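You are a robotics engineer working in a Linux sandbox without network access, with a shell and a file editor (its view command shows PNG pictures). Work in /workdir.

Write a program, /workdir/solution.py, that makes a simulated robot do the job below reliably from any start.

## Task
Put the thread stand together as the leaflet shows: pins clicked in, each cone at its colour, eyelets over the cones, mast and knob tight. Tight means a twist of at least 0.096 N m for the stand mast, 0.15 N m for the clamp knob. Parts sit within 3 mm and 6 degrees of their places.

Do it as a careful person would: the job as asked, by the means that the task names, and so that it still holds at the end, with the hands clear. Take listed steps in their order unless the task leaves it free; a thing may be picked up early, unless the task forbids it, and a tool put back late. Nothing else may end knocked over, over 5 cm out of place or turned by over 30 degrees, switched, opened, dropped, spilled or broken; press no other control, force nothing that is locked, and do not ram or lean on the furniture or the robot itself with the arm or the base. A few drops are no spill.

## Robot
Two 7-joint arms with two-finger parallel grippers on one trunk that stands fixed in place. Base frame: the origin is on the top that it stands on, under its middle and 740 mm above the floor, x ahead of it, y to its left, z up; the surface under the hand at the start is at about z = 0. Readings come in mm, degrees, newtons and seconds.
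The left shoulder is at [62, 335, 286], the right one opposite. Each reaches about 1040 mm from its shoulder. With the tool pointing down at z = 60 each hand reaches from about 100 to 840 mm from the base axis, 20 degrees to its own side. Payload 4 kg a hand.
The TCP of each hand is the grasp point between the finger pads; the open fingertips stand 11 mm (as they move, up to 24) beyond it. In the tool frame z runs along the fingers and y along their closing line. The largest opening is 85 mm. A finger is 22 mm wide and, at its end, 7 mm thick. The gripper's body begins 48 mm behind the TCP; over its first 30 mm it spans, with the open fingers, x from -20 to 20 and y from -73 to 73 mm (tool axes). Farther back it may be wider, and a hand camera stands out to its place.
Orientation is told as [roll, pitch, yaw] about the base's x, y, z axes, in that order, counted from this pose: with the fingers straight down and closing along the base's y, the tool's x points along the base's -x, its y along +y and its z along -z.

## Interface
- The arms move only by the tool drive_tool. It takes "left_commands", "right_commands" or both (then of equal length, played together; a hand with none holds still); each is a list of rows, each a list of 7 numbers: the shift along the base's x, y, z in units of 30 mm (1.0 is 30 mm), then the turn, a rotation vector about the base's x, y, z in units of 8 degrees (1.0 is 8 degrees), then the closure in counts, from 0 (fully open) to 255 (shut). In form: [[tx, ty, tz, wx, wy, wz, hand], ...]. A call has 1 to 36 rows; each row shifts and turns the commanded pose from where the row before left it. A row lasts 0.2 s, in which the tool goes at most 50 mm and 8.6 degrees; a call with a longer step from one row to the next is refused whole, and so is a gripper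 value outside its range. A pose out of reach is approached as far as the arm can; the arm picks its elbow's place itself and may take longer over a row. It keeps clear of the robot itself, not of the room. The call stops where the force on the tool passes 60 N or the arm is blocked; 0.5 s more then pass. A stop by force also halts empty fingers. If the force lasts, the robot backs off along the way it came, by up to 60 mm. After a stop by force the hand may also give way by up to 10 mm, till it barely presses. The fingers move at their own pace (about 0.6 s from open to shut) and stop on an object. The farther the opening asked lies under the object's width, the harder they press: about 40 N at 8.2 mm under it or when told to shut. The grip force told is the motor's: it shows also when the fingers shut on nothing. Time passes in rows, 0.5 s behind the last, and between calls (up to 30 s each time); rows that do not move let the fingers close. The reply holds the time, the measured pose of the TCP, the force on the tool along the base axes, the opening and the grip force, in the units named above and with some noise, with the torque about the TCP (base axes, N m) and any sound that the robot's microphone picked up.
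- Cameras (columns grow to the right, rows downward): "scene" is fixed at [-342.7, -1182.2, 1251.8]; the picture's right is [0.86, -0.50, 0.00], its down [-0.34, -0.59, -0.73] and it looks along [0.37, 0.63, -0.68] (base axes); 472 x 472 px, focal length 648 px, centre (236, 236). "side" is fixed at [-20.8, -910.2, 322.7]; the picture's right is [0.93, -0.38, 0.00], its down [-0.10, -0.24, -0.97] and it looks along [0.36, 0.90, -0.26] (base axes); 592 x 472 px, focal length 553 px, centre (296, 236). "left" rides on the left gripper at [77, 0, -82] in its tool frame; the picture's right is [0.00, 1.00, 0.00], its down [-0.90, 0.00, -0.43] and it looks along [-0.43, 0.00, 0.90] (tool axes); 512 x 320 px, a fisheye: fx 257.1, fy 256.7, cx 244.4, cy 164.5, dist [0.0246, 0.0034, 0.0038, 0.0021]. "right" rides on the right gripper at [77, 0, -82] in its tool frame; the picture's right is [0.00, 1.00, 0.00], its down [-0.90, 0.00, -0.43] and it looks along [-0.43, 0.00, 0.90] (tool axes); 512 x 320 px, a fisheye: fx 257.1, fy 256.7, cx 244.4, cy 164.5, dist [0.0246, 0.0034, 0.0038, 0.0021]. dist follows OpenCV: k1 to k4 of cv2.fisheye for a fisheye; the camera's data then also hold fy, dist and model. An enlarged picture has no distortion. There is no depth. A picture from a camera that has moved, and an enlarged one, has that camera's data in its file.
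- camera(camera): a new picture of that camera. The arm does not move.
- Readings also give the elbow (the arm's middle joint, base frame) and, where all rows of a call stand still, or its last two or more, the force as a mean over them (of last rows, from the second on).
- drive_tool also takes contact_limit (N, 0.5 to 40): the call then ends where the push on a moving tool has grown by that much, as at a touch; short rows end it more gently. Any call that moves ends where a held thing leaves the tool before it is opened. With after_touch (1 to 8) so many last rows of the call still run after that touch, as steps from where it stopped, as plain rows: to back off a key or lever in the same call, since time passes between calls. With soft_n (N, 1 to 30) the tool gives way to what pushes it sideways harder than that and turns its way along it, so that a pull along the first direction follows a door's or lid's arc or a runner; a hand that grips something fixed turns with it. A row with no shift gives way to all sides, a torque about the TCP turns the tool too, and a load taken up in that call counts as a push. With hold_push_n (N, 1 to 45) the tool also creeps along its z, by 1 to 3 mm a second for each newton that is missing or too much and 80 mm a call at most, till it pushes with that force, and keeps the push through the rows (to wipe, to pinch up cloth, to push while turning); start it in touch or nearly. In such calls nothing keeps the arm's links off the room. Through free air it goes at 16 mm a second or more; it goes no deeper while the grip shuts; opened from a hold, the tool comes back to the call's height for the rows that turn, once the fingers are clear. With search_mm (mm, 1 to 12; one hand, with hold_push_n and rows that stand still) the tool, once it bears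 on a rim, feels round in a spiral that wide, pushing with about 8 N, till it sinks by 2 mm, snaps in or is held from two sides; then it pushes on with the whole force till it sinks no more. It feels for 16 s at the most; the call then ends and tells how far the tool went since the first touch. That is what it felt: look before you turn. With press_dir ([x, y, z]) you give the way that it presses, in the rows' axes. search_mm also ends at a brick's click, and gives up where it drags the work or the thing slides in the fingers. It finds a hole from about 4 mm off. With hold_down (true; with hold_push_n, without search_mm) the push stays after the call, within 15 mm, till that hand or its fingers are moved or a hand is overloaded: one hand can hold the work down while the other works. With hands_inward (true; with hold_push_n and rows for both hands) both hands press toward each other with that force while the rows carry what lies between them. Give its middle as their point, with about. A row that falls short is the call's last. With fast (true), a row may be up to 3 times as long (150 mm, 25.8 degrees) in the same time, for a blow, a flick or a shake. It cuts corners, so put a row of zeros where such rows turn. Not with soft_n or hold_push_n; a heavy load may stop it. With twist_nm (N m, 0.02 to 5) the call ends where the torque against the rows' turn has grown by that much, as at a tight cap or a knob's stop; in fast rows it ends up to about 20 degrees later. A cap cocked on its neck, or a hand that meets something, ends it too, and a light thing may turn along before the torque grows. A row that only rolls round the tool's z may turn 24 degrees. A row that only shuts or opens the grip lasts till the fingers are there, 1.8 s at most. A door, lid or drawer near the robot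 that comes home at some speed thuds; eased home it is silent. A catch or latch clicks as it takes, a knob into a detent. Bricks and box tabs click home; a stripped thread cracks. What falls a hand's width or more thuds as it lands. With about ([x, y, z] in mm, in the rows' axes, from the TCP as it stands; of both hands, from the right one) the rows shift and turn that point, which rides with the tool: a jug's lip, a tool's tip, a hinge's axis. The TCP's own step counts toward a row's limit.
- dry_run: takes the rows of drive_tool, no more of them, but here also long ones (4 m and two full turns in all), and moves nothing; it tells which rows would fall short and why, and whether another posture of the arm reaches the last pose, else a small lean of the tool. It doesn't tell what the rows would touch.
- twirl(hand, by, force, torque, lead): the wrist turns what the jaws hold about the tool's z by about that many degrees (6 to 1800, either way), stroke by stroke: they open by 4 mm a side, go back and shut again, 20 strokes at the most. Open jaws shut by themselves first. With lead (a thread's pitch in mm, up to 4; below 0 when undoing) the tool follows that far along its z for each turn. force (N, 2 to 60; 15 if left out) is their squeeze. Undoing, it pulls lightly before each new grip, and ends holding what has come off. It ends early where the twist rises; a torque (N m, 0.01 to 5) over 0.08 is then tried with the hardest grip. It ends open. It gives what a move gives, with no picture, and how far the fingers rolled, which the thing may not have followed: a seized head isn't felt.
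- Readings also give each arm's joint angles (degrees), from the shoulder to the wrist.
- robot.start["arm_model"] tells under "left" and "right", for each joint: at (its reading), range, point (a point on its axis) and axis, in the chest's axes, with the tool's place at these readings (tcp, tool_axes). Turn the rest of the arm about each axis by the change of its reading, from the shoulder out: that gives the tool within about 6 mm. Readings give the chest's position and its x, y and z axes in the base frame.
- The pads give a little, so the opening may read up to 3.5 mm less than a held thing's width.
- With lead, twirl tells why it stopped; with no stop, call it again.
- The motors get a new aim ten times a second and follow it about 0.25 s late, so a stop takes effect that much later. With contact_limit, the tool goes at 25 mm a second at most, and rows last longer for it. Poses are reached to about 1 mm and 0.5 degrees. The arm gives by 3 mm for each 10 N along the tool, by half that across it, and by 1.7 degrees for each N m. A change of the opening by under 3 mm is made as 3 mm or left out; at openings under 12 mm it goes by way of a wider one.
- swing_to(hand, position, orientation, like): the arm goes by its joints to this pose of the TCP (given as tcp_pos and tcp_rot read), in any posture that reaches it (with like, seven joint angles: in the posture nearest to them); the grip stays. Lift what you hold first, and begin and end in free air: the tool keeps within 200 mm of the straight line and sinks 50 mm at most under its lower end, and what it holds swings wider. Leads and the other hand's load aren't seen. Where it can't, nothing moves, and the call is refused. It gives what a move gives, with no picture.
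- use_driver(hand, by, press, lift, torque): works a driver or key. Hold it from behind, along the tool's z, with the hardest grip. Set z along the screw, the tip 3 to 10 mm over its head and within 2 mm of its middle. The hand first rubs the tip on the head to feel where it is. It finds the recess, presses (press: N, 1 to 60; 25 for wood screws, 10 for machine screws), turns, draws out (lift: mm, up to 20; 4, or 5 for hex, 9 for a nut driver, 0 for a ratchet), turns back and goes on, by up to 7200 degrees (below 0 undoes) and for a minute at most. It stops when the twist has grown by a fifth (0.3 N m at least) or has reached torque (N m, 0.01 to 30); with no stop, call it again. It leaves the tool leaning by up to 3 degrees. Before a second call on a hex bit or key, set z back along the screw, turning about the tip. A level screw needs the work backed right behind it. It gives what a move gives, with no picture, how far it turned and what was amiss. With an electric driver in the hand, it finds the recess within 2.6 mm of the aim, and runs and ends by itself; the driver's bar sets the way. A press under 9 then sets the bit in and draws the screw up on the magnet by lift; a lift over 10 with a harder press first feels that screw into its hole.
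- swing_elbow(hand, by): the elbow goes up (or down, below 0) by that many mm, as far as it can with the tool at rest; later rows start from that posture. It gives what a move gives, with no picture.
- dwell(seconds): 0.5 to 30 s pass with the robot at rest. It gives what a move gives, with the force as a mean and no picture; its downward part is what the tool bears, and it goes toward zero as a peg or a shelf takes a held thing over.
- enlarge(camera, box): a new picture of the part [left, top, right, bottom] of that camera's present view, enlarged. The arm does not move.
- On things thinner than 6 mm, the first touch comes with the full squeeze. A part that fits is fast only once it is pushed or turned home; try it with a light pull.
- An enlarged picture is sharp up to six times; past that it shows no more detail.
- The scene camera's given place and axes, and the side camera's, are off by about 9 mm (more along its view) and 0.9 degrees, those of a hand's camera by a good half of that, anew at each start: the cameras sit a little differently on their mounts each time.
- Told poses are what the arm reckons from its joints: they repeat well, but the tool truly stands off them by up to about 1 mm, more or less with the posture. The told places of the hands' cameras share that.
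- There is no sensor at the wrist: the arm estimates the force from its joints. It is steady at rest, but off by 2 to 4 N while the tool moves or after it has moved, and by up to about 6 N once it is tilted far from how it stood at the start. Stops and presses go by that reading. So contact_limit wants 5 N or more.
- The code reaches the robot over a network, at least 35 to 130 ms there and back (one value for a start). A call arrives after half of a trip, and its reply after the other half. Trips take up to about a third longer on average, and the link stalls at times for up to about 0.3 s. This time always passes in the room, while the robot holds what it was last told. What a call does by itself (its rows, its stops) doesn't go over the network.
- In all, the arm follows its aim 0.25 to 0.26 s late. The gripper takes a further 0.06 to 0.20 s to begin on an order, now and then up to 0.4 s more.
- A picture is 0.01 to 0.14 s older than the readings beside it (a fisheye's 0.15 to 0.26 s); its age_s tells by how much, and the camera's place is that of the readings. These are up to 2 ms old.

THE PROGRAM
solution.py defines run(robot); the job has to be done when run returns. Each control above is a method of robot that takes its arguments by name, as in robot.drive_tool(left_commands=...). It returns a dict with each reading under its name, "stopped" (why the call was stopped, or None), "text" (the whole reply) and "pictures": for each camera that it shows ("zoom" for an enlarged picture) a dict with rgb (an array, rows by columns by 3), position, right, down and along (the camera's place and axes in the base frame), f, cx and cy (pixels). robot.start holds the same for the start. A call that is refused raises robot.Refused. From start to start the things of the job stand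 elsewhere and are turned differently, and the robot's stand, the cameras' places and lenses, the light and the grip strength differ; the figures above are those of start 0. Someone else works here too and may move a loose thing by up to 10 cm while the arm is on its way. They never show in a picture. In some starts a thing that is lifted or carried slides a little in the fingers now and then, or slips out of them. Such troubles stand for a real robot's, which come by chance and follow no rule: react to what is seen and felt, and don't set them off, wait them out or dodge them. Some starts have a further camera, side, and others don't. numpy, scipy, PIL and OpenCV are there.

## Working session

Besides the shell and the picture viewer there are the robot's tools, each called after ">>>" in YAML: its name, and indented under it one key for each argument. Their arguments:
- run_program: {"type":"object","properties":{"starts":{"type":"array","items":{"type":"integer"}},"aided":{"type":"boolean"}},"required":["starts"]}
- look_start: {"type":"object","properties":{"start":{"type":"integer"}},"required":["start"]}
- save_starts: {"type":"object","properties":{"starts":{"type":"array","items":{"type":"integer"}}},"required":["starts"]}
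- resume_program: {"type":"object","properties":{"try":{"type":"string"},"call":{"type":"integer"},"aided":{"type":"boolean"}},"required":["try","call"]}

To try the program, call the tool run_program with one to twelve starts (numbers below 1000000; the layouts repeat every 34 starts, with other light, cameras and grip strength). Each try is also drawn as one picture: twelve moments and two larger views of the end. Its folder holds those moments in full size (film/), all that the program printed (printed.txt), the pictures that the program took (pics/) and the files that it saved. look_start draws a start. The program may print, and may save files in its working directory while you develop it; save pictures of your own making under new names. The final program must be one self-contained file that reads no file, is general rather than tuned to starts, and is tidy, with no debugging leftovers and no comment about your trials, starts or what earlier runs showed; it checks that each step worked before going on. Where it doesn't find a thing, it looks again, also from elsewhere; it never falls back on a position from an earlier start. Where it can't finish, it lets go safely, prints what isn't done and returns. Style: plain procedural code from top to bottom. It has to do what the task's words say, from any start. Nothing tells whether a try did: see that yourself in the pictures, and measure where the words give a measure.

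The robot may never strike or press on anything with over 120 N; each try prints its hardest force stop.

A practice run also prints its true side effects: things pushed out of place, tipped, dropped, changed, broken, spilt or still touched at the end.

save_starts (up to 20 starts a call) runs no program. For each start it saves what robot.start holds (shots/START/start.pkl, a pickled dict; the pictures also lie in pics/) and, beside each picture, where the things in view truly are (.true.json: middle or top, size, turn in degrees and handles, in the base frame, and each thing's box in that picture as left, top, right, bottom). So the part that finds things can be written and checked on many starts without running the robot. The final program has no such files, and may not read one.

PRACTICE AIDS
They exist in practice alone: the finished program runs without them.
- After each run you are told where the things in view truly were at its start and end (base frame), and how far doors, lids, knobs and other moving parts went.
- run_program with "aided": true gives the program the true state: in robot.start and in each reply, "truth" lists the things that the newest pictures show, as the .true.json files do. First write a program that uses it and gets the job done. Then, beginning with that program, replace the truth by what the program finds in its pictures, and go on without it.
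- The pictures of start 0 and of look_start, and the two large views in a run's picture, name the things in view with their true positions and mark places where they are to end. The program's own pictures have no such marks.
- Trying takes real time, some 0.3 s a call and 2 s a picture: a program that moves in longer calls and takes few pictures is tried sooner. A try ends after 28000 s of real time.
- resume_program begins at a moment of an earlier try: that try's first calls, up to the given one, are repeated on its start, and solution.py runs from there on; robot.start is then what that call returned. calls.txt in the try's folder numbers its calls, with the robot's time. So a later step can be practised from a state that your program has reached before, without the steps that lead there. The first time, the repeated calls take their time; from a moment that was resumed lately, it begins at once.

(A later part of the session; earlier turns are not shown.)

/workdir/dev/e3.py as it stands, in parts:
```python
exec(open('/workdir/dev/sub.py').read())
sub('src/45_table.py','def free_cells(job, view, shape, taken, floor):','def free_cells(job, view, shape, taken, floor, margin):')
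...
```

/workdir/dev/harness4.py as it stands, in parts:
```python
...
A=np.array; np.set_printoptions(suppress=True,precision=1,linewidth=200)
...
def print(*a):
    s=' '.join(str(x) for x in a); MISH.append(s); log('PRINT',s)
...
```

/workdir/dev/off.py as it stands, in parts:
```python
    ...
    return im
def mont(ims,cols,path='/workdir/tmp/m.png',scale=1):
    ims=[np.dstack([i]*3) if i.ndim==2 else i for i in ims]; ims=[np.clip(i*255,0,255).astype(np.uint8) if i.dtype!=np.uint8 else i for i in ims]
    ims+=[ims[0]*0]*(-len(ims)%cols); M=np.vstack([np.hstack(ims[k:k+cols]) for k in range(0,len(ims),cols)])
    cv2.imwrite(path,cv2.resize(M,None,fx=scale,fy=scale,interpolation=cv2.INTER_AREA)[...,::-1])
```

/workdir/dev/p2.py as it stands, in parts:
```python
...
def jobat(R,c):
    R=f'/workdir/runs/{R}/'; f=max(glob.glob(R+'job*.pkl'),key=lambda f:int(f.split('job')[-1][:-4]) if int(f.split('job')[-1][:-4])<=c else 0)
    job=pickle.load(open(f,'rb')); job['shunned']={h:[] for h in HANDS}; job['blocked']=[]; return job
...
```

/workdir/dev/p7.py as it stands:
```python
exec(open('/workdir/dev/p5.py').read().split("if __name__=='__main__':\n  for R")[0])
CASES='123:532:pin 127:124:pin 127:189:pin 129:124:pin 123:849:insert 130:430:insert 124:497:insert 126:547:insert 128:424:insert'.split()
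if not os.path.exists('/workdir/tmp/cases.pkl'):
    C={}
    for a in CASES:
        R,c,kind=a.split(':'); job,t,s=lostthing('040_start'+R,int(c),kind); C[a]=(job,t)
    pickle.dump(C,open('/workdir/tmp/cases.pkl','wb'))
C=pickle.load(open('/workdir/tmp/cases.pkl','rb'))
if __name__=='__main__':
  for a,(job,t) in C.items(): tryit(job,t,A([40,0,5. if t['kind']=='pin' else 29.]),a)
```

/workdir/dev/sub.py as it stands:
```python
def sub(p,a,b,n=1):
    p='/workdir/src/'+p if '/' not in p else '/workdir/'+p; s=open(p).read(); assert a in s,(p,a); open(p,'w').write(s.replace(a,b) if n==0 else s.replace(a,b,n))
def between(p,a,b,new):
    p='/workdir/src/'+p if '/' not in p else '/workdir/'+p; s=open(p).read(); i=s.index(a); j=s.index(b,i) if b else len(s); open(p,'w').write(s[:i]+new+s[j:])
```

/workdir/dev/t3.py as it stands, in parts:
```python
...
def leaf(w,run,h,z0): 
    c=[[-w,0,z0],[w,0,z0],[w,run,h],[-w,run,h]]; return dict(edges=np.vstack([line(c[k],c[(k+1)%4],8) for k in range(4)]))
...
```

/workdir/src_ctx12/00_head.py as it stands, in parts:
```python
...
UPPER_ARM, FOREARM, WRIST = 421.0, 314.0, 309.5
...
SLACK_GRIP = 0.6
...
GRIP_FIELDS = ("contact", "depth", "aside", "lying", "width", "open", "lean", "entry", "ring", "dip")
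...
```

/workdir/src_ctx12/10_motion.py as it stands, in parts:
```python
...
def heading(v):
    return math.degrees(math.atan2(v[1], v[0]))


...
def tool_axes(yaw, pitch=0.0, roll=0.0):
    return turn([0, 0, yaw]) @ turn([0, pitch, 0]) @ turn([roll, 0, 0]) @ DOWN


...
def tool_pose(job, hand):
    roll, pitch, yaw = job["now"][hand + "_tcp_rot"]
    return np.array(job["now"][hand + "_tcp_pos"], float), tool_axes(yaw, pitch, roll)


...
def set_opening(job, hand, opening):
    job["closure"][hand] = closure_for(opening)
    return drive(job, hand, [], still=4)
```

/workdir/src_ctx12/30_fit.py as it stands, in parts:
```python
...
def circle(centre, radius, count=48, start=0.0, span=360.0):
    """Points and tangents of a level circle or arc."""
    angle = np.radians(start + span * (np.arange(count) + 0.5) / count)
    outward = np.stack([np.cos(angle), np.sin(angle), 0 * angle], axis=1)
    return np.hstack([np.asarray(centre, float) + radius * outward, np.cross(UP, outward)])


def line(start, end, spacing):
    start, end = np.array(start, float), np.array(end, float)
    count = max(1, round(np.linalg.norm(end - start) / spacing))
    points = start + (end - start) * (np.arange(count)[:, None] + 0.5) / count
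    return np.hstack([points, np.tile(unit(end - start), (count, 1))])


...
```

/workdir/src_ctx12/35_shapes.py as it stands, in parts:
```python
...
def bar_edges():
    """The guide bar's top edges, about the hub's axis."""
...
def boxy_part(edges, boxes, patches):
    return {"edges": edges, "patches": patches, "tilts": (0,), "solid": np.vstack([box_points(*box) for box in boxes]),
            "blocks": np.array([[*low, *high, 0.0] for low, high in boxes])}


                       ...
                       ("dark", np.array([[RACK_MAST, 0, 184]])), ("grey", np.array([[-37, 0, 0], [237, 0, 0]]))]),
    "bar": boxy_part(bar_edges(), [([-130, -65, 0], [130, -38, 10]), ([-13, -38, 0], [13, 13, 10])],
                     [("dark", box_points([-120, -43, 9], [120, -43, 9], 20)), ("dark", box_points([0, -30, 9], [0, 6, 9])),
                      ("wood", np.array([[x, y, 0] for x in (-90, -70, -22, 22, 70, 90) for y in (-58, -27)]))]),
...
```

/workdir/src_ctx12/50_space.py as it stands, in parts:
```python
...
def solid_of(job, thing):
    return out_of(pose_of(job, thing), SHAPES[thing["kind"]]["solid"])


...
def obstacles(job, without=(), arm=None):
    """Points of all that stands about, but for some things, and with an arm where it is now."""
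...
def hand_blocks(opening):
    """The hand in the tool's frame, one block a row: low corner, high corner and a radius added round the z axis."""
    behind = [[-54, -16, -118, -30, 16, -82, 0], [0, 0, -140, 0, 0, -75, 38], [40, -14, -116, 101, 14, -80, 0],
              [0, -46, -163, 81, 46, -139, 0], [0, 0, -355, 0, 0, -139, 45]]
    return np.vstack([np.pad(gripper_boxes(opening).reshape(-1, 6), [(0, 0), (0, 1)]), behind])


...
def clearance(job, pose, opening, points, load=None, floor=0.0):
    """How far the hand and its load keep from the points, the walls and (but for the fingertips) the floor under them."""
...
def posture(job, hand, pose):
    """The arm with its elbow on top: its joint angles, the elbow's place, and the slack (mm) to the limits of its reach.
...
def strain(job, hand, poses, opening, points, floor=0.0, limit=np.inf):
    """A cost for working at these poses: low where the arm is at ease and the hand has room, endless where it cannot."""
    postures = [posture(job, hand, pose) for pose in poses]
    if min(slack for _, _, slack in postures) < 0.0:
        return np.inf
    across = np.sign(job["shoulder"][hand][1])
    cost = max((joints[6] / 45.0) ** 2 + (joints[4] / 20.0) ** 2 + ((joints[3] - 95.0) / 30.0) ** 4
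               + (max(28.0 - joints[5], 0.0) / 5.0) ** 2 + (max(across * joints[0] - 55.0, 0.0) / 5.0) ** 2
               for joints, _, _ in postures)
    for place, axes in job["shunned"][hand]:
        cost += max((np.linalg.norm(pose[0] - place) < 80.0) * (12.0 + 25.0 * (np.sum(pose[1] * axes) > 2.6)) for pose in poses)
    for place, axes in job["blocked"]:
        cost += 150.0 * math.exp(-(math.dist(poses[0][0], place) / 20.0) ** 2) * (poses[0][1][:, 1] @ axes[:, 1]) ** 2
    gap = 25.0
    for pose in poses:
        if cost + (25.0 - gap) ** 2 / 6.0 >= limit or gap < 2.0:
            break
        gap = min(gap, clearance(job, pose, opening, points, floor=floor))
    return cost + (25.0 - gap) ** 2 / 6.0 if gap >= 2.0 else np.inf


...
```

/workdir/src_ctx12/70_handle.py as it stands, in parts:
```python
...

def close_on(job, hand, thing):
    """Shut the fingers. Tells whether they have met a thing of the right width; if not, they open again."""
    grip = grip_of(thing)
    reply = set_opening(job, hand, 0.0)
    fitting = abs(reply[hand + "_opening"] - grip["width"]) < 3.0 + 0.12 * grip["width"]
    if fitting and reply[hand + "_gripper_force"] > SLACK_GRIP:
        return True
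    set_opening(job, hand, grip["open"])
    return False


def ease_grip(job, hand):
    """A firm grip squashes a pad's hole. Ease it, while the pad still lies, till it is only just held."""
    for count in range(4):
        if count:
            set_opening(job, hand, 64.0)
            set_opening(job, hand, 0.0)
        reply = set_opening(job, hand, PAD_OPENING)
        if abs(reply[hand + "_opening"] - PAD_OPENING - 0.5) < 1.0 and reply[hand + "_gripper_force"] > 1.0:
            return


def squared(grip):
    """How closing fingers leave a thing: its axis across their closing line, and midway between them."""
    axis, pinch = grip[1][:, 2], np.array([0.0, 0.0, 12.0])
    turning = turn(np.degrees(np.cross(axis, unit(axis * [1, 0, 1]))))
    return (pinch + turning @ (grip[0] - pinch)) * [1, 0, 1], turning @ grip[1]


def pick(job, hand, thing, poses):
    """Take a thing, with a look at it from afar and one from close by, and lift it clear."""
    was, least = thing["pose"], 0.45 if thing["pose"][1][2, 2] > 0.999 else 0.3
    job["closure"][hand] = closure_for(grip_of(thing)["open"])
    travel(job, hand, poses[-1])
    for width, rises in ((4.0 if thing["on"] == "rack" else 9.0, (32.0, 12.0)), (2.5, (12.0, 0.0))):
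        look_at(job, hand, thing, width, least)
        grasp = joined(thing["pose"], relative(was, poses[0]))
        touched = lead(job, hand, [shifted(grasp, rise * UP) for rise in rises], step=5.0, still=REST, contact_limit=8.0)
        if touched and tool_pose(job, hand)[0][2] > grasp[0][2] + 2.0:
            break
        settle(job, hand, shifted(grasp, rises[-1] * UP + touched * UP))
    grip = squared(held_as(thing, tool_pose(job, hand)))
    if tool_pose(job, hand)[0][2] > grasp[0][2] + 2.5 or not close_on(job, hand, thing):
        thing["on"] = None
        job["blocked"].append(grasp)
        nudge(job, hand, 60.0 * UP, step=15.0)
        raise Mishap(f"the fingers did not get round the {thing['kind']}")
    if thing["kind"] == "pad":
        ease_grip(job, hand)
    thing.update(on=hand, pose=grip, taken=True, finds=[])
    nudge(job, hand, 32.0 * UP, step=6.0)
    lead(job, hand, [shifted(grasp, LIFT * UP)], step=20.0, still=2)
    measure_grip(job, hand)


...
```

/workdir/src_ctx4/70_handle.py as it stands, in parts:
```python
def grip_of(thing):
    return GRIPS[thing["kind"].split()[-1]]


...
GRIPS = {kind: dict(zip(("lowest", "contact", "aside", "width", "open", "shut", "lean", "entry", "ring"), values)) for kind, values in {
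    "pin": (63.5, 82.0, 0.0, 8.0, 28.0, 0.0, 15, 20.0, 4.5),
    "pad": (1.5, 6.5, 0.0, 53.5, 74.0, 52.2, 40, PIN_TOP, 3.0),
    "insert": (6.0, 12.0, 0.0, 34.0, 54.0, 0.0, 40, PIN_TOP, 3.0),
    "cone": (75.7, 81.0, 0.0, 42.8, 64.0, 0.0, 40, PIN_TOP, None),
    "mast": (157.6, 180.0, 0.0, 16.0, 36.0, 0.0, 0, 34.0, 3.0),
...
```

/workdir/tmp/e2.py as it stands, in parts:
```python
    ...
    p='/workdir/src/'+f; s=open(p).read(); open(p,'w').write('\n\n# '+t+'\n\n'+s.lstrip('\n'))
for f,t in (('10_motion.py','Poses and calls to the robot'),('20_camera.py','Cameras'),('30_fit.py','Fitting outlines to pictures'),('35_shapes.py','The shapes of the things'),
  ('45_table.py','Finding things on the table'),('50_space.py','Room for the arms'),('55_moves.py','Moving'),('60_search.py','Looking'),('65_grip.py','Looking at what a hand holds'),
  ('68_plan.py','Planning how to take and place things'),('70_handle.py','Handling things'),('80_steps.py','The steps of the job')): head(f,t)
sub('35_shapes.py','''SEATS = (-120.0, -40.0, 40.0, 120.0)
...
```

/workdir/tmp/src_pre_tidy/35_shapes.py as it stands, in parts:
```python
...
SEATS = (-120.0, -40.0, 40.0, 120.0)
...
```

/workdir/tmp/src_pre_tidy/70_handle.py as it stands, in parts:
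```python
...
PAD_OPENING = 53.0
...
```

```bash
cd /workdir && cat dev/off.py | head -30; cat > dev/p8.py <<'EOF'
exec(open('/workdir/dev/p7.py').read().split("if __name__=='__main__':\n  for a")[0])
import matplotlib; matplotlib.use('Agg'); import matplotlib.pyplot as plt
fig,ax=plt.subplots(3,3,figsize=(12,12))
for (a,(job,t)),x in zip(C.items(),ax.flat):
    p=obstacles(job,[t]); p=p[p[:,2]<120]; s=solid_of(job,t); c=s.mean(0)
    x.scatter(p[:,0],p[:,1],c=p[:,2],s=2); x.scatter(s[:,0],s[:,1],c='r',s=3); x.set_xlim(c[0]-200,c[0]+200); x.set_ylim(c[1]-200,c[1]+200); x.set_title(a+f' z{s[:,2].min():.0f} ax{t["pose"][1][:,2].round(2)}')
plt.tight_layout(); plt.savefig('/workdir/tmp/m.png',dpi=80)
EOF
python3 dev/p8.py 2>&1 | tail -3; time python3 dev/p7.py
```

```text
import glob,pickle,time,sys,os
for f in sorted(glob.glob('/workdir/src/*.py')): exec(compile(open(f).read(),f,'exec'))
A=np.array; np.set_printoptions(suppress=True,precision=2,linewidth=200)
def up(x,y,z=0,yaw=0): return (A([x,y,z],float),turn([0,0,yaw]))
RUNS=sorted(glob.glob('/workdir/runs/019_*'))
def load(R):
    G=pickle.load(open(R+'/geo.pkl','rb')); job=dict(mount={h:np.zeros(6) for h in HANDS},shoulder=G['shoulder'],lens=G['lens'],things=[])
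    if os.path.exists(R+'/mount.pkl'): job['mount']=pickle.load(open(R+'/mount.pkl','rb'))
    return G,job
def tbase(G):
    t=[t for t in G['truth'] if t['name']=='stand base'][0]; R=turn([0,0,t['yaw']]); return (A([*t['centre'][:2],0])-14*R[:,1],R)
def overlay(job,pic,shape,pose,im=None,col=(0,255,0)):
    cam=camera_of(pic,job['mount'][pic['hand']]); e=visible_edges(pic,cam,shape,pose,()); im=pic['rgb'].copy() if im is None else im
    for u,v in project(cam,out_of(pose,e[:,:3])): cv2.circle(im,(int(round(u*8)),int(round(v*8))),5,col,-1,cv2.LINE_AA,3)
    return im
def mont(ims,cols,path='/workdir/tmp/m.png',scale=1):
    ims=[np.dstack([i]*3) if i.ndim==2 else i for i in ims]; ims=[np.clip(i*255,0,255).astype(np.uint8) if i.dtype!=np.uint8 else i for i in ims]
    ims+=[ims[0]*0]*(-len(ims)%cols); M=np.vstack([np.hstack(ims[k:k+cols]) for k in range(0,len(ims),cols)])
    cv2.imwrite(path,cv2.resize(M,None,fx=scale,fy=scale,interpolation=cv2.INTER_AREA)[...,::-1])
    import matplotlib; matplotlib.use('Agg'); import matplotlib.pyplot as plt
    ^^^^^^^^^^^^^^^^^
ModuleNotFoundError: No module named 'matplotlib'
123:532:pin: seat inf table inf (1s) NO SHOVE (21s)
127:124:pin: seat inf table inf (1s) shove#6 112 60 cost 79 pitch -28 -> seat inf table inf (5s)
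127:189:pin: seat inf table inf (1s) NO SHOVE (18s)
129:124:pin: seat inf table inf (1s) shove#0 -87 150 cost 51 pitch -12 -> seat 179 table 57 (5s)
123:849:insert: seat inf table inf (0s) shove#0 91 210 cost 84 pitch -0 -> seat inf table 202 (2s)
130:430:insert: seat inf table inf (0s) shove#22 164 120 cost 31 pitch -28 -> seat inf table inf (4s)
124:497:insert: seat inf table 363 (1s)
126:547:insert: seat inf table inf (0s) shove#9 68 60 cost 43 pitch -28 -> seat inf table 439 (2s)
128:424:insert: seat inf table 211 (1s)
real	1m4.472s
user	1m3.923s
sys	0m0.712s
```

```bash
cd /workdir && cat > dev/p8.py <<'EOF'
exec(open('/workdir/dev/p7.py').read().split("if __name__=='__main__':\n  for a")[0])
def plot(job,t,title,half=250):
    p=obstacles(job,[t]); p=p[p[:,2]<340]; s=solid_of(job,t); c=s.mean(0); im=np.full((400,400,3),255,np.uint8)
    px=lambda q:(int(200-(q[1]-c[1])*200/half),int(200-(q[0]-c[0])*200/half))
    for q in p[np.argsort(p[:,2])]: cv2.circle(im,px(q),1,(0,int(max(0,220-q[2]*2)),int(min(255,q[2]*2))),-1)
    for q in s: cv2.circle(im,px(q),1,(255,0,0),-1)
    cv2.putText(im,title+f' {c[:2].round()} z{s[:,2].min():.0f} t{t["pose"][1][2,2]:.2f}',(3,14),0,.42,(0,0,0),1); im[[0,-1]]=0; im[:,[0,-1]]=0
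    return im
if __name__=='__main__': mont([plot(job,t,a) for a,(job,t) in C.items()],3)
EOF
python3 dev/p8.py 2>&1 | tail -3
```

```text
(no output)
```

View /workdir/tmp/m.png

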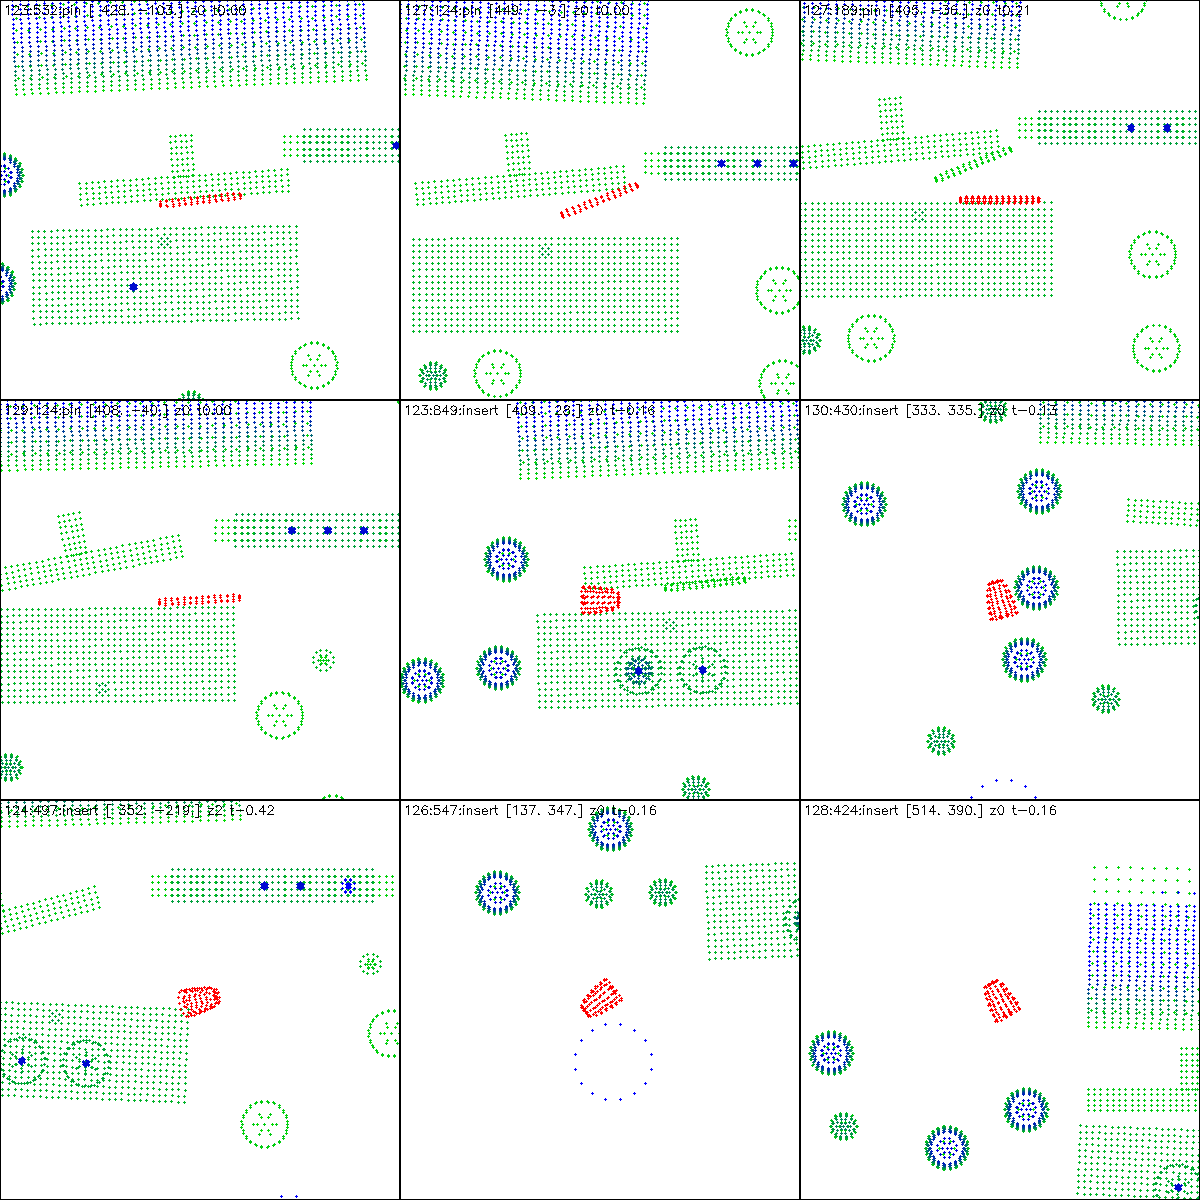

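```bash
cd /workdir && dev/G 040_start128 140 200 | cut -c1-250 | head -40; grep -h -A4 "SHOVE " runs/040*/log.txt | cut -c1-190 | head -40
```

```text
[146 253] free pin [448.3 -57.7 6.] -89.9 tilt 0.0 d [3.1 2.1 0.] share 0.20
[146 253] found pin table [359.4 48.8 3.5] 90
[146 253] plan pin seat 229.5 right cpu 1
[148 257] PICK pin right [359.4 48.8 3.5] yaw,pitch [-67.1 -35.]
[151 262] fit pin [359.1 47.8 3.5] -67.0 d [-0.3 -1. 0.] share 0.79
[152 267] drive r [383.1 -10.4 39.1] [0.3 -35.1 -67.1] F[-0.3 -0.5 0.5] op 27.9/0.1 []
[154 268] fit pin [359.1 47.6 3.5] -67.1 d [-0. -0.2 0.] share 0.85
[155 271] drive r [383.9 -11.2 27.1] [0.5 -34.7 -67.2] F[-2.4 0.9 0.7] op 27.9/0.2 []
[159 276] held pin [-15.9 -0.3 39.2] d [0.4 -0.3 -0.8] tilt 89.6 share 0.86 true off [0.9 0.5 -0.3] tilt 90
[159 276] picked r [383.5 -11.5 122.1] [0.4 -34.8 -67.2] F[-1. 1.5 -1.] op 7.9/38.7
[162 284] fit base [279. 127.1 0.] -92.4 d [0.7 -0.2 0.] share 0.92
[163 284] held pin [-16.2 -0.4 38.6] d [-0.3 -0. -0.6] tilt 1.3 share 0.86 true off [0.6 0.5 -0.3] tilt 1
[164 288] drive r [351.6 123.2 82.4] [0.6 56.1 -32.3] F[-0.6 0.6 0.] op 7.9/38.4 ['right forearm leant on something, up to 17 N', 'stopped i
[164 288] PRINT pin at green mark: right hand did not get there: stopped in row 8 (right hand): arm was blocked (forearm on something outsid
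[168 291] fit base [278.9 127.3 -0.4] -92.4 d [0. 0.2 0.] share 0.92
[169 291] held pin [-16.1 -0.4 38.6] d [0.1 -0. -0.1] tilt 0.1 share 0.85 true off [0.2 0.2 0.3] tilt 0
[170 295] drive r [349.5 123.2 63.8] [0.6 56.1 -32.3] F[-1.9 -0.1 1.8] op 7.9/39.7 ['right forearm leant on something, up to 6 N']
[171 295] fit ring [283.3 171.2 19.6] 0.0 d [2.7 3.9 0.] share 0.33
[172 297] over [280.5 167.3 19.6]
[174 301] drive r [299.8 155.2 49.7] [0.6 56.1 -32.3] F[-1.6 -0.3 2.3] op 7.9/38.4 ["stopped in row 12 (right hand): force on tool changed b
[175 302] drive r [299.8 155.2 49.7] [0.6 56.1 -32.3] F[-1.6 -0.5 1.6] op 7.9/38.8 []
[182 318] swing l [379.7 445.9 429.9] [0.1 -0.1 -160.] F[-0.4 0. 1.9] op 85.1/0.1 []
[185 322] fit base [278.1 127.1 -0.4] -92.5 d [-0.8 -0.2 0.] share 0.99
[186 327] drive l [280.1 167.2 139.5] [-0.3 0.1 150.] F[-1. 1.3 1.3] op 0.0/28.9 []
[188 329] drive l [279.2 168.1 136.2] [-0.3 0.1 150.] F[0.7 0.8 1.7] op 0.0/28.8 []
[189 330] drive l [279.6 167.6 134.6] [-0.3 0.2 149.9] F[0.2 1.9 5.6] op 0.0/28.9 []
[190 332] drive l [280.2 167.3 133.1] [-0.3 0.3 149.9] F[1.7 0.9 10.3] op 0.0/29.0 []
[191 333] drive l [280.8 166.9 129.8] [-0.3 0.3 149.9] F[1.6 1.5 10.1] op 0.0/28.8 ['heard: snap']
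[192 334] drive l [280.5 167.2 128.9] [-0.3 0.3 149.9] F[1.5 -0.2 10.6] op 0.0/28.8 []
[193 336] ===== pin at yellow mark
[194 337] plan pin seat 3.0 left cpu 0
[194 337] plan pin seat 3.0 None cpu 0
[194 337] plan pin seat 3.0 None cpu 0
[197 342] swing l [379.2 213.4 430.3] [0.1 -0.1 160.2] F[-2.5 1.4 0.7] op 20.0/0.0 []
[197 342] PICK pin left [445.3 -104.8 6.] yaw,pitch [90. -0.]
[200 346] fit pin [444.9 -105. 6.] -89.9 d [-0.3 -0.3 0.] share 0.80
[668 1205] SHOVE green cone [393.5 220.3  28. ]
[669 1205]    dry_r l [279.5 106.8 452.1] [  14.8   -1.3 -141.6] F[-0.5 -0.8 -0.1] op 85.2/0.1 q[57, -10, 11, 91, 0, 84, -84] ['every row is in reach']
[671 1211] fit cone [393.7 219.6  28. ] -177.1 d [ 0.1 -0.7  0. ] share 0.80
[672 1219]    drive l [431.8 202.6  43.2] [  0.2 -11.8  92.9] F[ 0.6 -0.4 -1.1] op 0.0/22.8 q[40, 39, 19, 111, -2, 36, 65] []
[673 1223]    drive l [494.1 205.6  42.8] [  0.1 -11.8  92.9] F[ 0.  -0.2 -1.9] op 0.0/22.3 q[34, 43, 18, 100, -2, 42, 68] []
--
[214 397] SHOVE pin [403.6 -86.8   3.5]
[214 397] PRINT the pin at the green mark: no hand can take the pin
[214 397] FIND AGAIN pin
[215 397]    dry_r r [ 394.4 -130.9  349.9] [ 15.1  -1.3 -63.3] F[ 0.4 -0.3  0.1] op 85.1/0.0 q[17, 0, -15, 100, 3, 64, 82] ['every row is in reach']
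[218 423]    dry_r r [ 379.7 -136.8  313.2] [-15.   -1.4 125.4] F[-0.3  0.8  0. ] op 85.1/0.1 q[14, 0, -13, 107, -3, 57, -81] ['every row is in reach']
--
[407 862] SHOVE pin [404.6  12.9   3.5]
[407 862] PRINT the pin at the green mark: no hand can take the pin
[407 862] FAILED the pin at the green mark
[407 862] ===== clear
[408 862]    dry_r r [ 173.5 -472.1  354.4] [  -0.1    0.1 -156. ] F[ 0.   0.8 -0.2] op 85.1/0.0 q[-7, -22, 25, 112, 9, 87, 55] ['every row is in reach']
--
[574 1272] SHOVE pin [404.7  12.9   3.5]
[574 1272] PRINT the pin at the yellow mark: no hand can take the pin
[574 1272] FIND AGAIN pin
[575 1272]    dry_r l [287.4 598.9 281.9] [ 30.   -2.2 -46.1] F[ 1.  -1.7 -0.4] op 85.1/0.0 q[-44, -10, 10, 129, -10, 32, -71] ['every row is in reach']
[577 1299]    dry_r r [ 345.3 -380.5  471.1] [  0.   -0.2 170.2] F[0.5 1.  0.5] op 85.1/0.1 q[6, -2, 15, 78, 0, 103, 0] ['every row is in reach']
--
[752 1711] SHOVE pin [404.5  13.1   3.5]
[752 1711] PRINT the pin at the yellow mark: no hand can take the pin
[752 1711] FIND AGAIN pin
[753 1711]    dry_r r [ 543.2 -436.9  281.5] [  30.1   -2.5 -105.1] F[-0.4 -0.3  1.1] op 85.1/0.0 q[-5, 8, 5, 110, 7, 31, 80] ['every row is in reach']
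[756 1734]    dry_r r [ 379.7 -137.   313.6] [-15.2  -1.4 125.6] F[ 0.7 -0.9  0.7] op 85.1/0.0 q[24, 0, -3, 108, -3, 57, -81] ['every row is in reach']
--
[1087 2534] SHOVE pin [405.2  13.    3.5]
[1087 2534] PRINT the pin at the yellow mark: no hand can take the pin
[1087 2534] FAILED the pin at the yellow mark
[1087 2534] ===== clear
[1088 2534]    dry_r l [323.5 608.  281.8] [ 30.2  -2.4 -48.2] F[-0.5 -1.8 -0.7] op 85.1/0.0 q[-36, -6, 15, 126, -10, 31, -73] ['every row is in reach']
```

```bash
cd /workdir && grep -E "^\[(164|170) " runs/040_start128/log.txt | cut -c1-330; grep -h "leant\|blocked" runs/03[4-9]*/log.txt runs/040*/log.txt | grep -v PRINT | cut -c1-260 | head -12; cat > tmp/a.py <<'EOF'
exec(open('/workdir/dev/p2.py').read().split("if __name__")[0])
job=jobat('040_start128',164); leaf=job['things'][1]; print(leaf['pose'][0],heading(leaf['pose'][1][:,0]))
pose=(A([351.6,123.2,82.4]),tool_axes(-32.3,56.1,.6)); j,e,s=posture(job,'right',pose); print(j,e,s)
w=pose[0]-WRIST*pose[1][:,2]; print(w)
for t in job['things']:
    if t['on']:
        P=solid_of(job,t); d=cKDTree(P).query(line(w,e,5)[:,:3])[0].min(); c=clearance(job,pose,24,P)
        if d<200: print(t['kind'],round(d),round(c))
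EOF
python3 tmp/a.py
```

```text
[164 288]    drive r [351.6 123.2  82.4] [  0.6  56.1 -32.3] F[-0.6  0.6  0. ] op 7.9/38.4 q[7, 76, -55, 71, 1, 66, 107] ['the right forearm leant on something, up to 17 N', 'stopped in row 8 (right hand): the arm was blocked (forearm on something outside); the commanded pose is now the measured one']
[164 288] PRINT the pin at the green mark: the right hand did not get there: stopped in row 8 (right hand): the arm was blocked (forearm on something outside); the commanded pose is now the measured one
[170 295]    drive r [349.5 123.2  63.8] [  0.6  56.1 -32.3] F[-1.9 -0.1  1.8] op 7.9/39.7 q[7, 78, -55, 71, 2, 65, 108] ['the right forearm leant on something, up to 6 N']
[585 1263]    drive l [298.4  11.4 216.4] [ 1.4 65.  92.1] F[ 3.5 -0.4 -1.2] op 8.0/31.1 q[-39, 63, -81, 142, -8, -9, 83] ['the left upper arm leant on something, up to 51 N', 'stopped in row 4 (left hand): the arm was blocked (upper arm on something outside);
[590 1268]    drive l [299.2  12.3 215.5] [ 1.5 65.  92.6] F[ 2.7 -0.4 -1. ] op 8.0/31.2 q[-39, 63, -81, 143, -7, -9, 82] ['the left upper arm leant on something, up to 45 N', 'stopped in row 4 (left hand): the arm was blocked (upper arm on something outside);
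[595 1273]    drive l [298.3  12.2 216.5] [ 1.  65.  91.8] F[ 3.  -0.5 -1.7] op 8.0/30.3 q[-39, 63, -81, 143, -6, -9, 80] ['the left upper arm leant on something, up to 52 N', 'stopped in row 4 (left hand): the arm was blocked (upper arm on something outside);
[600 1278]    drive l [299.6  13.3 216.7] [ 1.9 64.7 92.9] F[ 0.4 -1.1 -2.4] op 8.0/30.4 q[-39, 62, -81, 142, -5, -8, 79] ['the left upper arm leant on something, up to 44 N', 'stopped in row 4 (left hand): the arm was blocked (upper arm on something outside);
[605 1284]    drive l [298.5  13.1 216.1] [ 0.9 65.  91.9] F[ 1.8  0.4 -0.5] op 8.0/31.2 q[-39, 63, -80, 143, -3, -9, 78] ['the left upper arm leant on something, up to 56 N', 'stopped in row 4 (left hand): the arm was blocked (upper arm on something outside);
[2473 4432]    drive l [589.1 417.5 114.7] [ -0.1  64.8 170.2] F[ 4.3  2.7 -0.3] op 33.1/27.4 q[-63, 65, -50, 135, 13, -49, 51] ['the left upper arm leant on something, up to 180 N', 'stopped in row 4 (left hand): the arm was blocked (upper arm on something ou
[2475 4434]    drive l [581.3 413.1 116.1] [ -1.4  64.9 164.7] F[ 6.   0.6 -1.5] op 33.1/27.1 q[-65, 64, -48, 134, 21, -44, 47] ['the left upper arm leant on something, up to 124 N', 'stopped in row 3 (left hand): the arm was blocked (upper arm on something ou
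[2477 4436]    drive l [573.3 413.  115.8] [ -1.3  64.6 161.8] F[ 4.3  0.1 -1.1] op 33.1/26.7 q[-67, 63, -47, 133, 26, -40, 45] ['the left upper arm leant on something, up to 270 N', 'stopped in row 3 (left hand): the arm was blocked (upper arm on something ou
[2479 4438]    drive l [567.7 401.8 122.9] [ -6.2  64.7 151.4] F[4.1 0.5 0. ] op 33.1/27.0 q[-68, 61, -46, 132, 37, -36, 39] ['the left upper arm leant on something, up to 704 N', 'stopped in row 2 (left hand): the arm was blocked (upper arm on something outsi
[2481 4441]    drive l [546.6 445.7 120.2] [ -5.   64.6 157.6] F[ 5.9  1.4 -0.8] op 33.1/26.6 q[-73, 60, -43, 134, 40, -38, 36] ['the left upper arm leant on something, up to 186 N', 'stopped in row 3 (left hand): the arm was blocked (upper arm on something ou
[164 288]    drive r [351.6 123.2  82.4] [  0.6  56.1 -32.3] F[-0.6  0.6  0. ] op 7.9/38.4 q[7, 76, -55, 71, 1, 66, 107] ['the right forearm leant on something, up to 17 N', 'stopped in row 8 (right hand): the arm was blocked (forearm on something outside); th
[170 295]    drive r [349.5 123.2  63.8] [  0.6  56.1 -32.3] F[-1.9 -0.1  1.8] op 7.9/39.7 q[7, 78, -55, 71, 2, 65, 108] ['the right forearm leant on something, up to 6 N']
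[475.46  60.96   0.  ] -91.28874131509671
[ -31.7    62.88    0.     72.31   49.35   81.61 -140.3 ] [ 378.72 -133.09  477.78] 14.10003980218869
[566.99 -16.8  255.01]
leaflet 54 0
pin 196 60
```

```bash
cd /workdir && cat dev/sub.py && cat > tmp/e.py <<'EOF'
exec(open('/workdir/dev/sub.py').read())
# 1 ease_grip
sub('70_handle.py','''till it is only just held."""
    for count in range(4):''','''till it is only just held. Tells if it is."""
    for count in range(3):''')
sub('70_handle.py','''reply[hand + "_gripper_force"] > 1.0:
            return
''','''reply[hand + "_gripper_force"] > 1.0:
            return True
    set_opening(job, hand, GRIPS["pad"][GRIP_FIELDS.index("open")])
    return False
''')
sub('70_handle.py','''    if tool_pose(job, hand)[0][2] > grasp[0][2] + 2.5 or not close_on(job, hand, thing):
''','''    if tool_pose(job, hand)[0][2] > grasp[0][2] + 2.5 or not close_on(job, hand, thing):
''')
between('70_handle.py','def close_on','def squared','''def ease_grip(job, hand):
    """A firm grip squashes a pad's hole. Ease it, while the pad still lies, till it is only just held. Tells if it is."""
    for count in range(3):
        if count:
            set_opening(job, hand, 64.0)
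            set_opening(job, hand, 0.0)
        reply = set_opening(job, hand, PAD_OPENING)
        if abs(reply[hand + "_opening"] - PAD_OPENING - 0.5) < 1.0 and reply[hand + "_gripper_force"] > 1.0:
            return True
    return reply[hand + "_gripper_force"] > 1.0


def close_on(job, hand, thing):
    """Shut the fingers. Tells whether they hold a thing of the right width; if not, they open again."""
    grip = grip_of(thing)
    reply = set_opening(job, hand, 0.0)
    fitting = abs(reply[hand + "_opening"] - grip["width"]) < 3.0 + 0.12 * grip["width"]
    if fitting and reply[hand + "_gripper_force"] > SLACK_GRIP and (thing["kind"] != "pad" or ease_grip(job, hand)):
        return True
    set_opening(job, hand, grip["open"])
    return False


''')
sub('70_handle.py','''    if thing["kind"] == "pad":
        ease_grip(job, hand)
''','')
sub('70_handle.py','did not get round the','did not get hold of the')
sub('50_space.py','(poses[0][1][:, 1] @ axes[:, 1]) ** 2','(poses[0][1][:, 1] @ axes[:, 1]) ** 8')
# 5 wrist
sub('50_space.py','[0, 0, -355, 0, 0, -139, 45]]','[0, 0, -260, 0, 0, -139, 45], [0, 0, -370, 0, 0, -260, 65]]')
# 2 bar blocks
sub('35_shapes.py','''    "bar": boxy_part(bar_edges(), [([-130, -65, 0], [130, -38, 10]), ([-13, -38, 0], [13, 13, 10])],
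''','''    "bar": boxy_part(bar_edges(), [([-130, -48, 0], [130, -38, 10]), ([-7, -38, 0], [7, -13, 10]), ([-13, -13, 0], [13, 13, 10]),
                                   *(([x - 8, -64, 0], [x + 8, -48, 8]) for x in SEATS)],
''')
EOF
python3 tmp/e.py; grep -n "def close_on" -B16 -A12 src/70_handle.py | head -50; grep -n "blocks" src/*.py | cut -c1-150
```

```text
def sub(p,a,b,n=1):
    p='/workdir/src/'+p if '/' not in p else '/workdir/'+p; s=open(p).read(); assert a in s,(p,a); open(p,'w').write(s.replace(a,b) if n==0 else s.replace(a,b,n))
def between(p,a,b,new):
    p='/workdir/src/'+p if '/' not in p else '/workdir/'+p; s=open(p).read(); i=s.index(a); j=s.index(b,i) if b else len(s); open(p,'w').write(s[:i]+new+s[j:])
1-
2-
3-# Handling things
4-
5-def ease_grip(job, hand):
6-    """A firm grip squashes a pad's hole. Ease it, while the pad still lies, till it is only just held. Tells if it is."""
7-    for count in range(3):
8-        if count:
9-            set_opening(job, hand, 64.0)
10-            set_opening(job, hand, 0.0)
11-        reply = set_opening(job, hand, PAD_OPENING)
12-        if abs(reply[hand + "_opening"] - PAD_OPENING - 0.5) < 1.0 and reply[hand + "_gripper_force"] > 1.0:
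13-            return True
14-    return reply[hand + "_gripper_force"] > 1.0
15-
16-
17:def close_on(job, hand, thing):
18-    """Shut the fingers. Tells whether they hold a thing of the right width; if not, they open again."""
19-    grip = grip_of(thing)
20-    reply = set_opening(job, hand, 0.0)
21-    fitting = abs(reply[hand + "_opening"] - grip["width"]) < 3.0 + 0.12 * grip["width"]
22-    if fitting and reply[hand + "_gripper_force"] > SLACK_GRIP and (thing["kind"] != "pad" or ease_grip(job, hand)):
23-        return True
24-    set_opening(job, hand, grip["open"])
25-    return False
26-
27-
28-def squared(grip):
29-    """How closing fingers leave a thing: its axis across their closing line, and midway between them."""
src/35_shapes.py:49:            "blocks": np.array([[0, 0, 0, 0, 0, heights[-1], radii.max()]])}
src/35_shapes.py:54:            "blocks": np.array([[*low, *high, 0.0] for low, high in boxes])}
src/50_space.py:54:    corners = np.vstack([box_points(block[:3], block[3:6], 25) for block in hand_blocks(85.0)])
src/50_space.py:68:def hand_blocks(opening):
src/50_space.py:75:def gap_to_blocks(blocks, points):
src/50_space.py:76:    """The least distance from the points to the blocks, up to 60 mm."""
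src/50_space.py:77:    low, high = (blocks[:, :3] - blocks[:, 6:]).min(axis=0), (blocks[:, 3:6] + blocks[:, 6:]).max(axis=0)
src/50_space.py:79:    beyond = np.maximum(np.maximum(blocks[:, :3] - points, points - blocks[:, 3:6]), 0.0)
src/50_space.py:80:    aside = np.maximum(np.hypot(beyond[..., 0], beyond[..., 1]) - blocks[:, 6], 0.0)
src/50_space.py:86:    blocks = hand_blocks(opening)
src/50_space.py:87:    gap = gap_to_blocks(blocks, into(pose, points))
src/50_space.py:89:        gap = min(gap, gap_to_blocks(SHAPES[load["kind"]]["blocks"], into(joined(pose, load["pose"]), points)))
src/50_space.py:92:        far = np.maximum(blocks[2:, :3] * way, blocks[2:, 3:6] * way).sum(axis=1) + blocks[2:, 6] * math.hypot(*way[:2])
src/68_plan.py:10:    return SHAPES[thing["kind"]]["blocks"][:, 5].max()
src/68_plan.py:52:        if depth > 2.0 and gap_to_blocks(hand_blocks(grip["open"]), into(grasps[0], out_of(pose, shape["solid"]))) > 2.0:
src/68_plan.py:62:    return next(short for short in range(200) if gap_to_blocks(hand_blocks(85.0), out_of(grip, pin - short * UP)) > 3.0)
src/68_plan.py:110:        start = next(pose for pose in starts if gap_to_blocks(hand_blocks(0.0), into(pose, solid)) > 5.0)
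```

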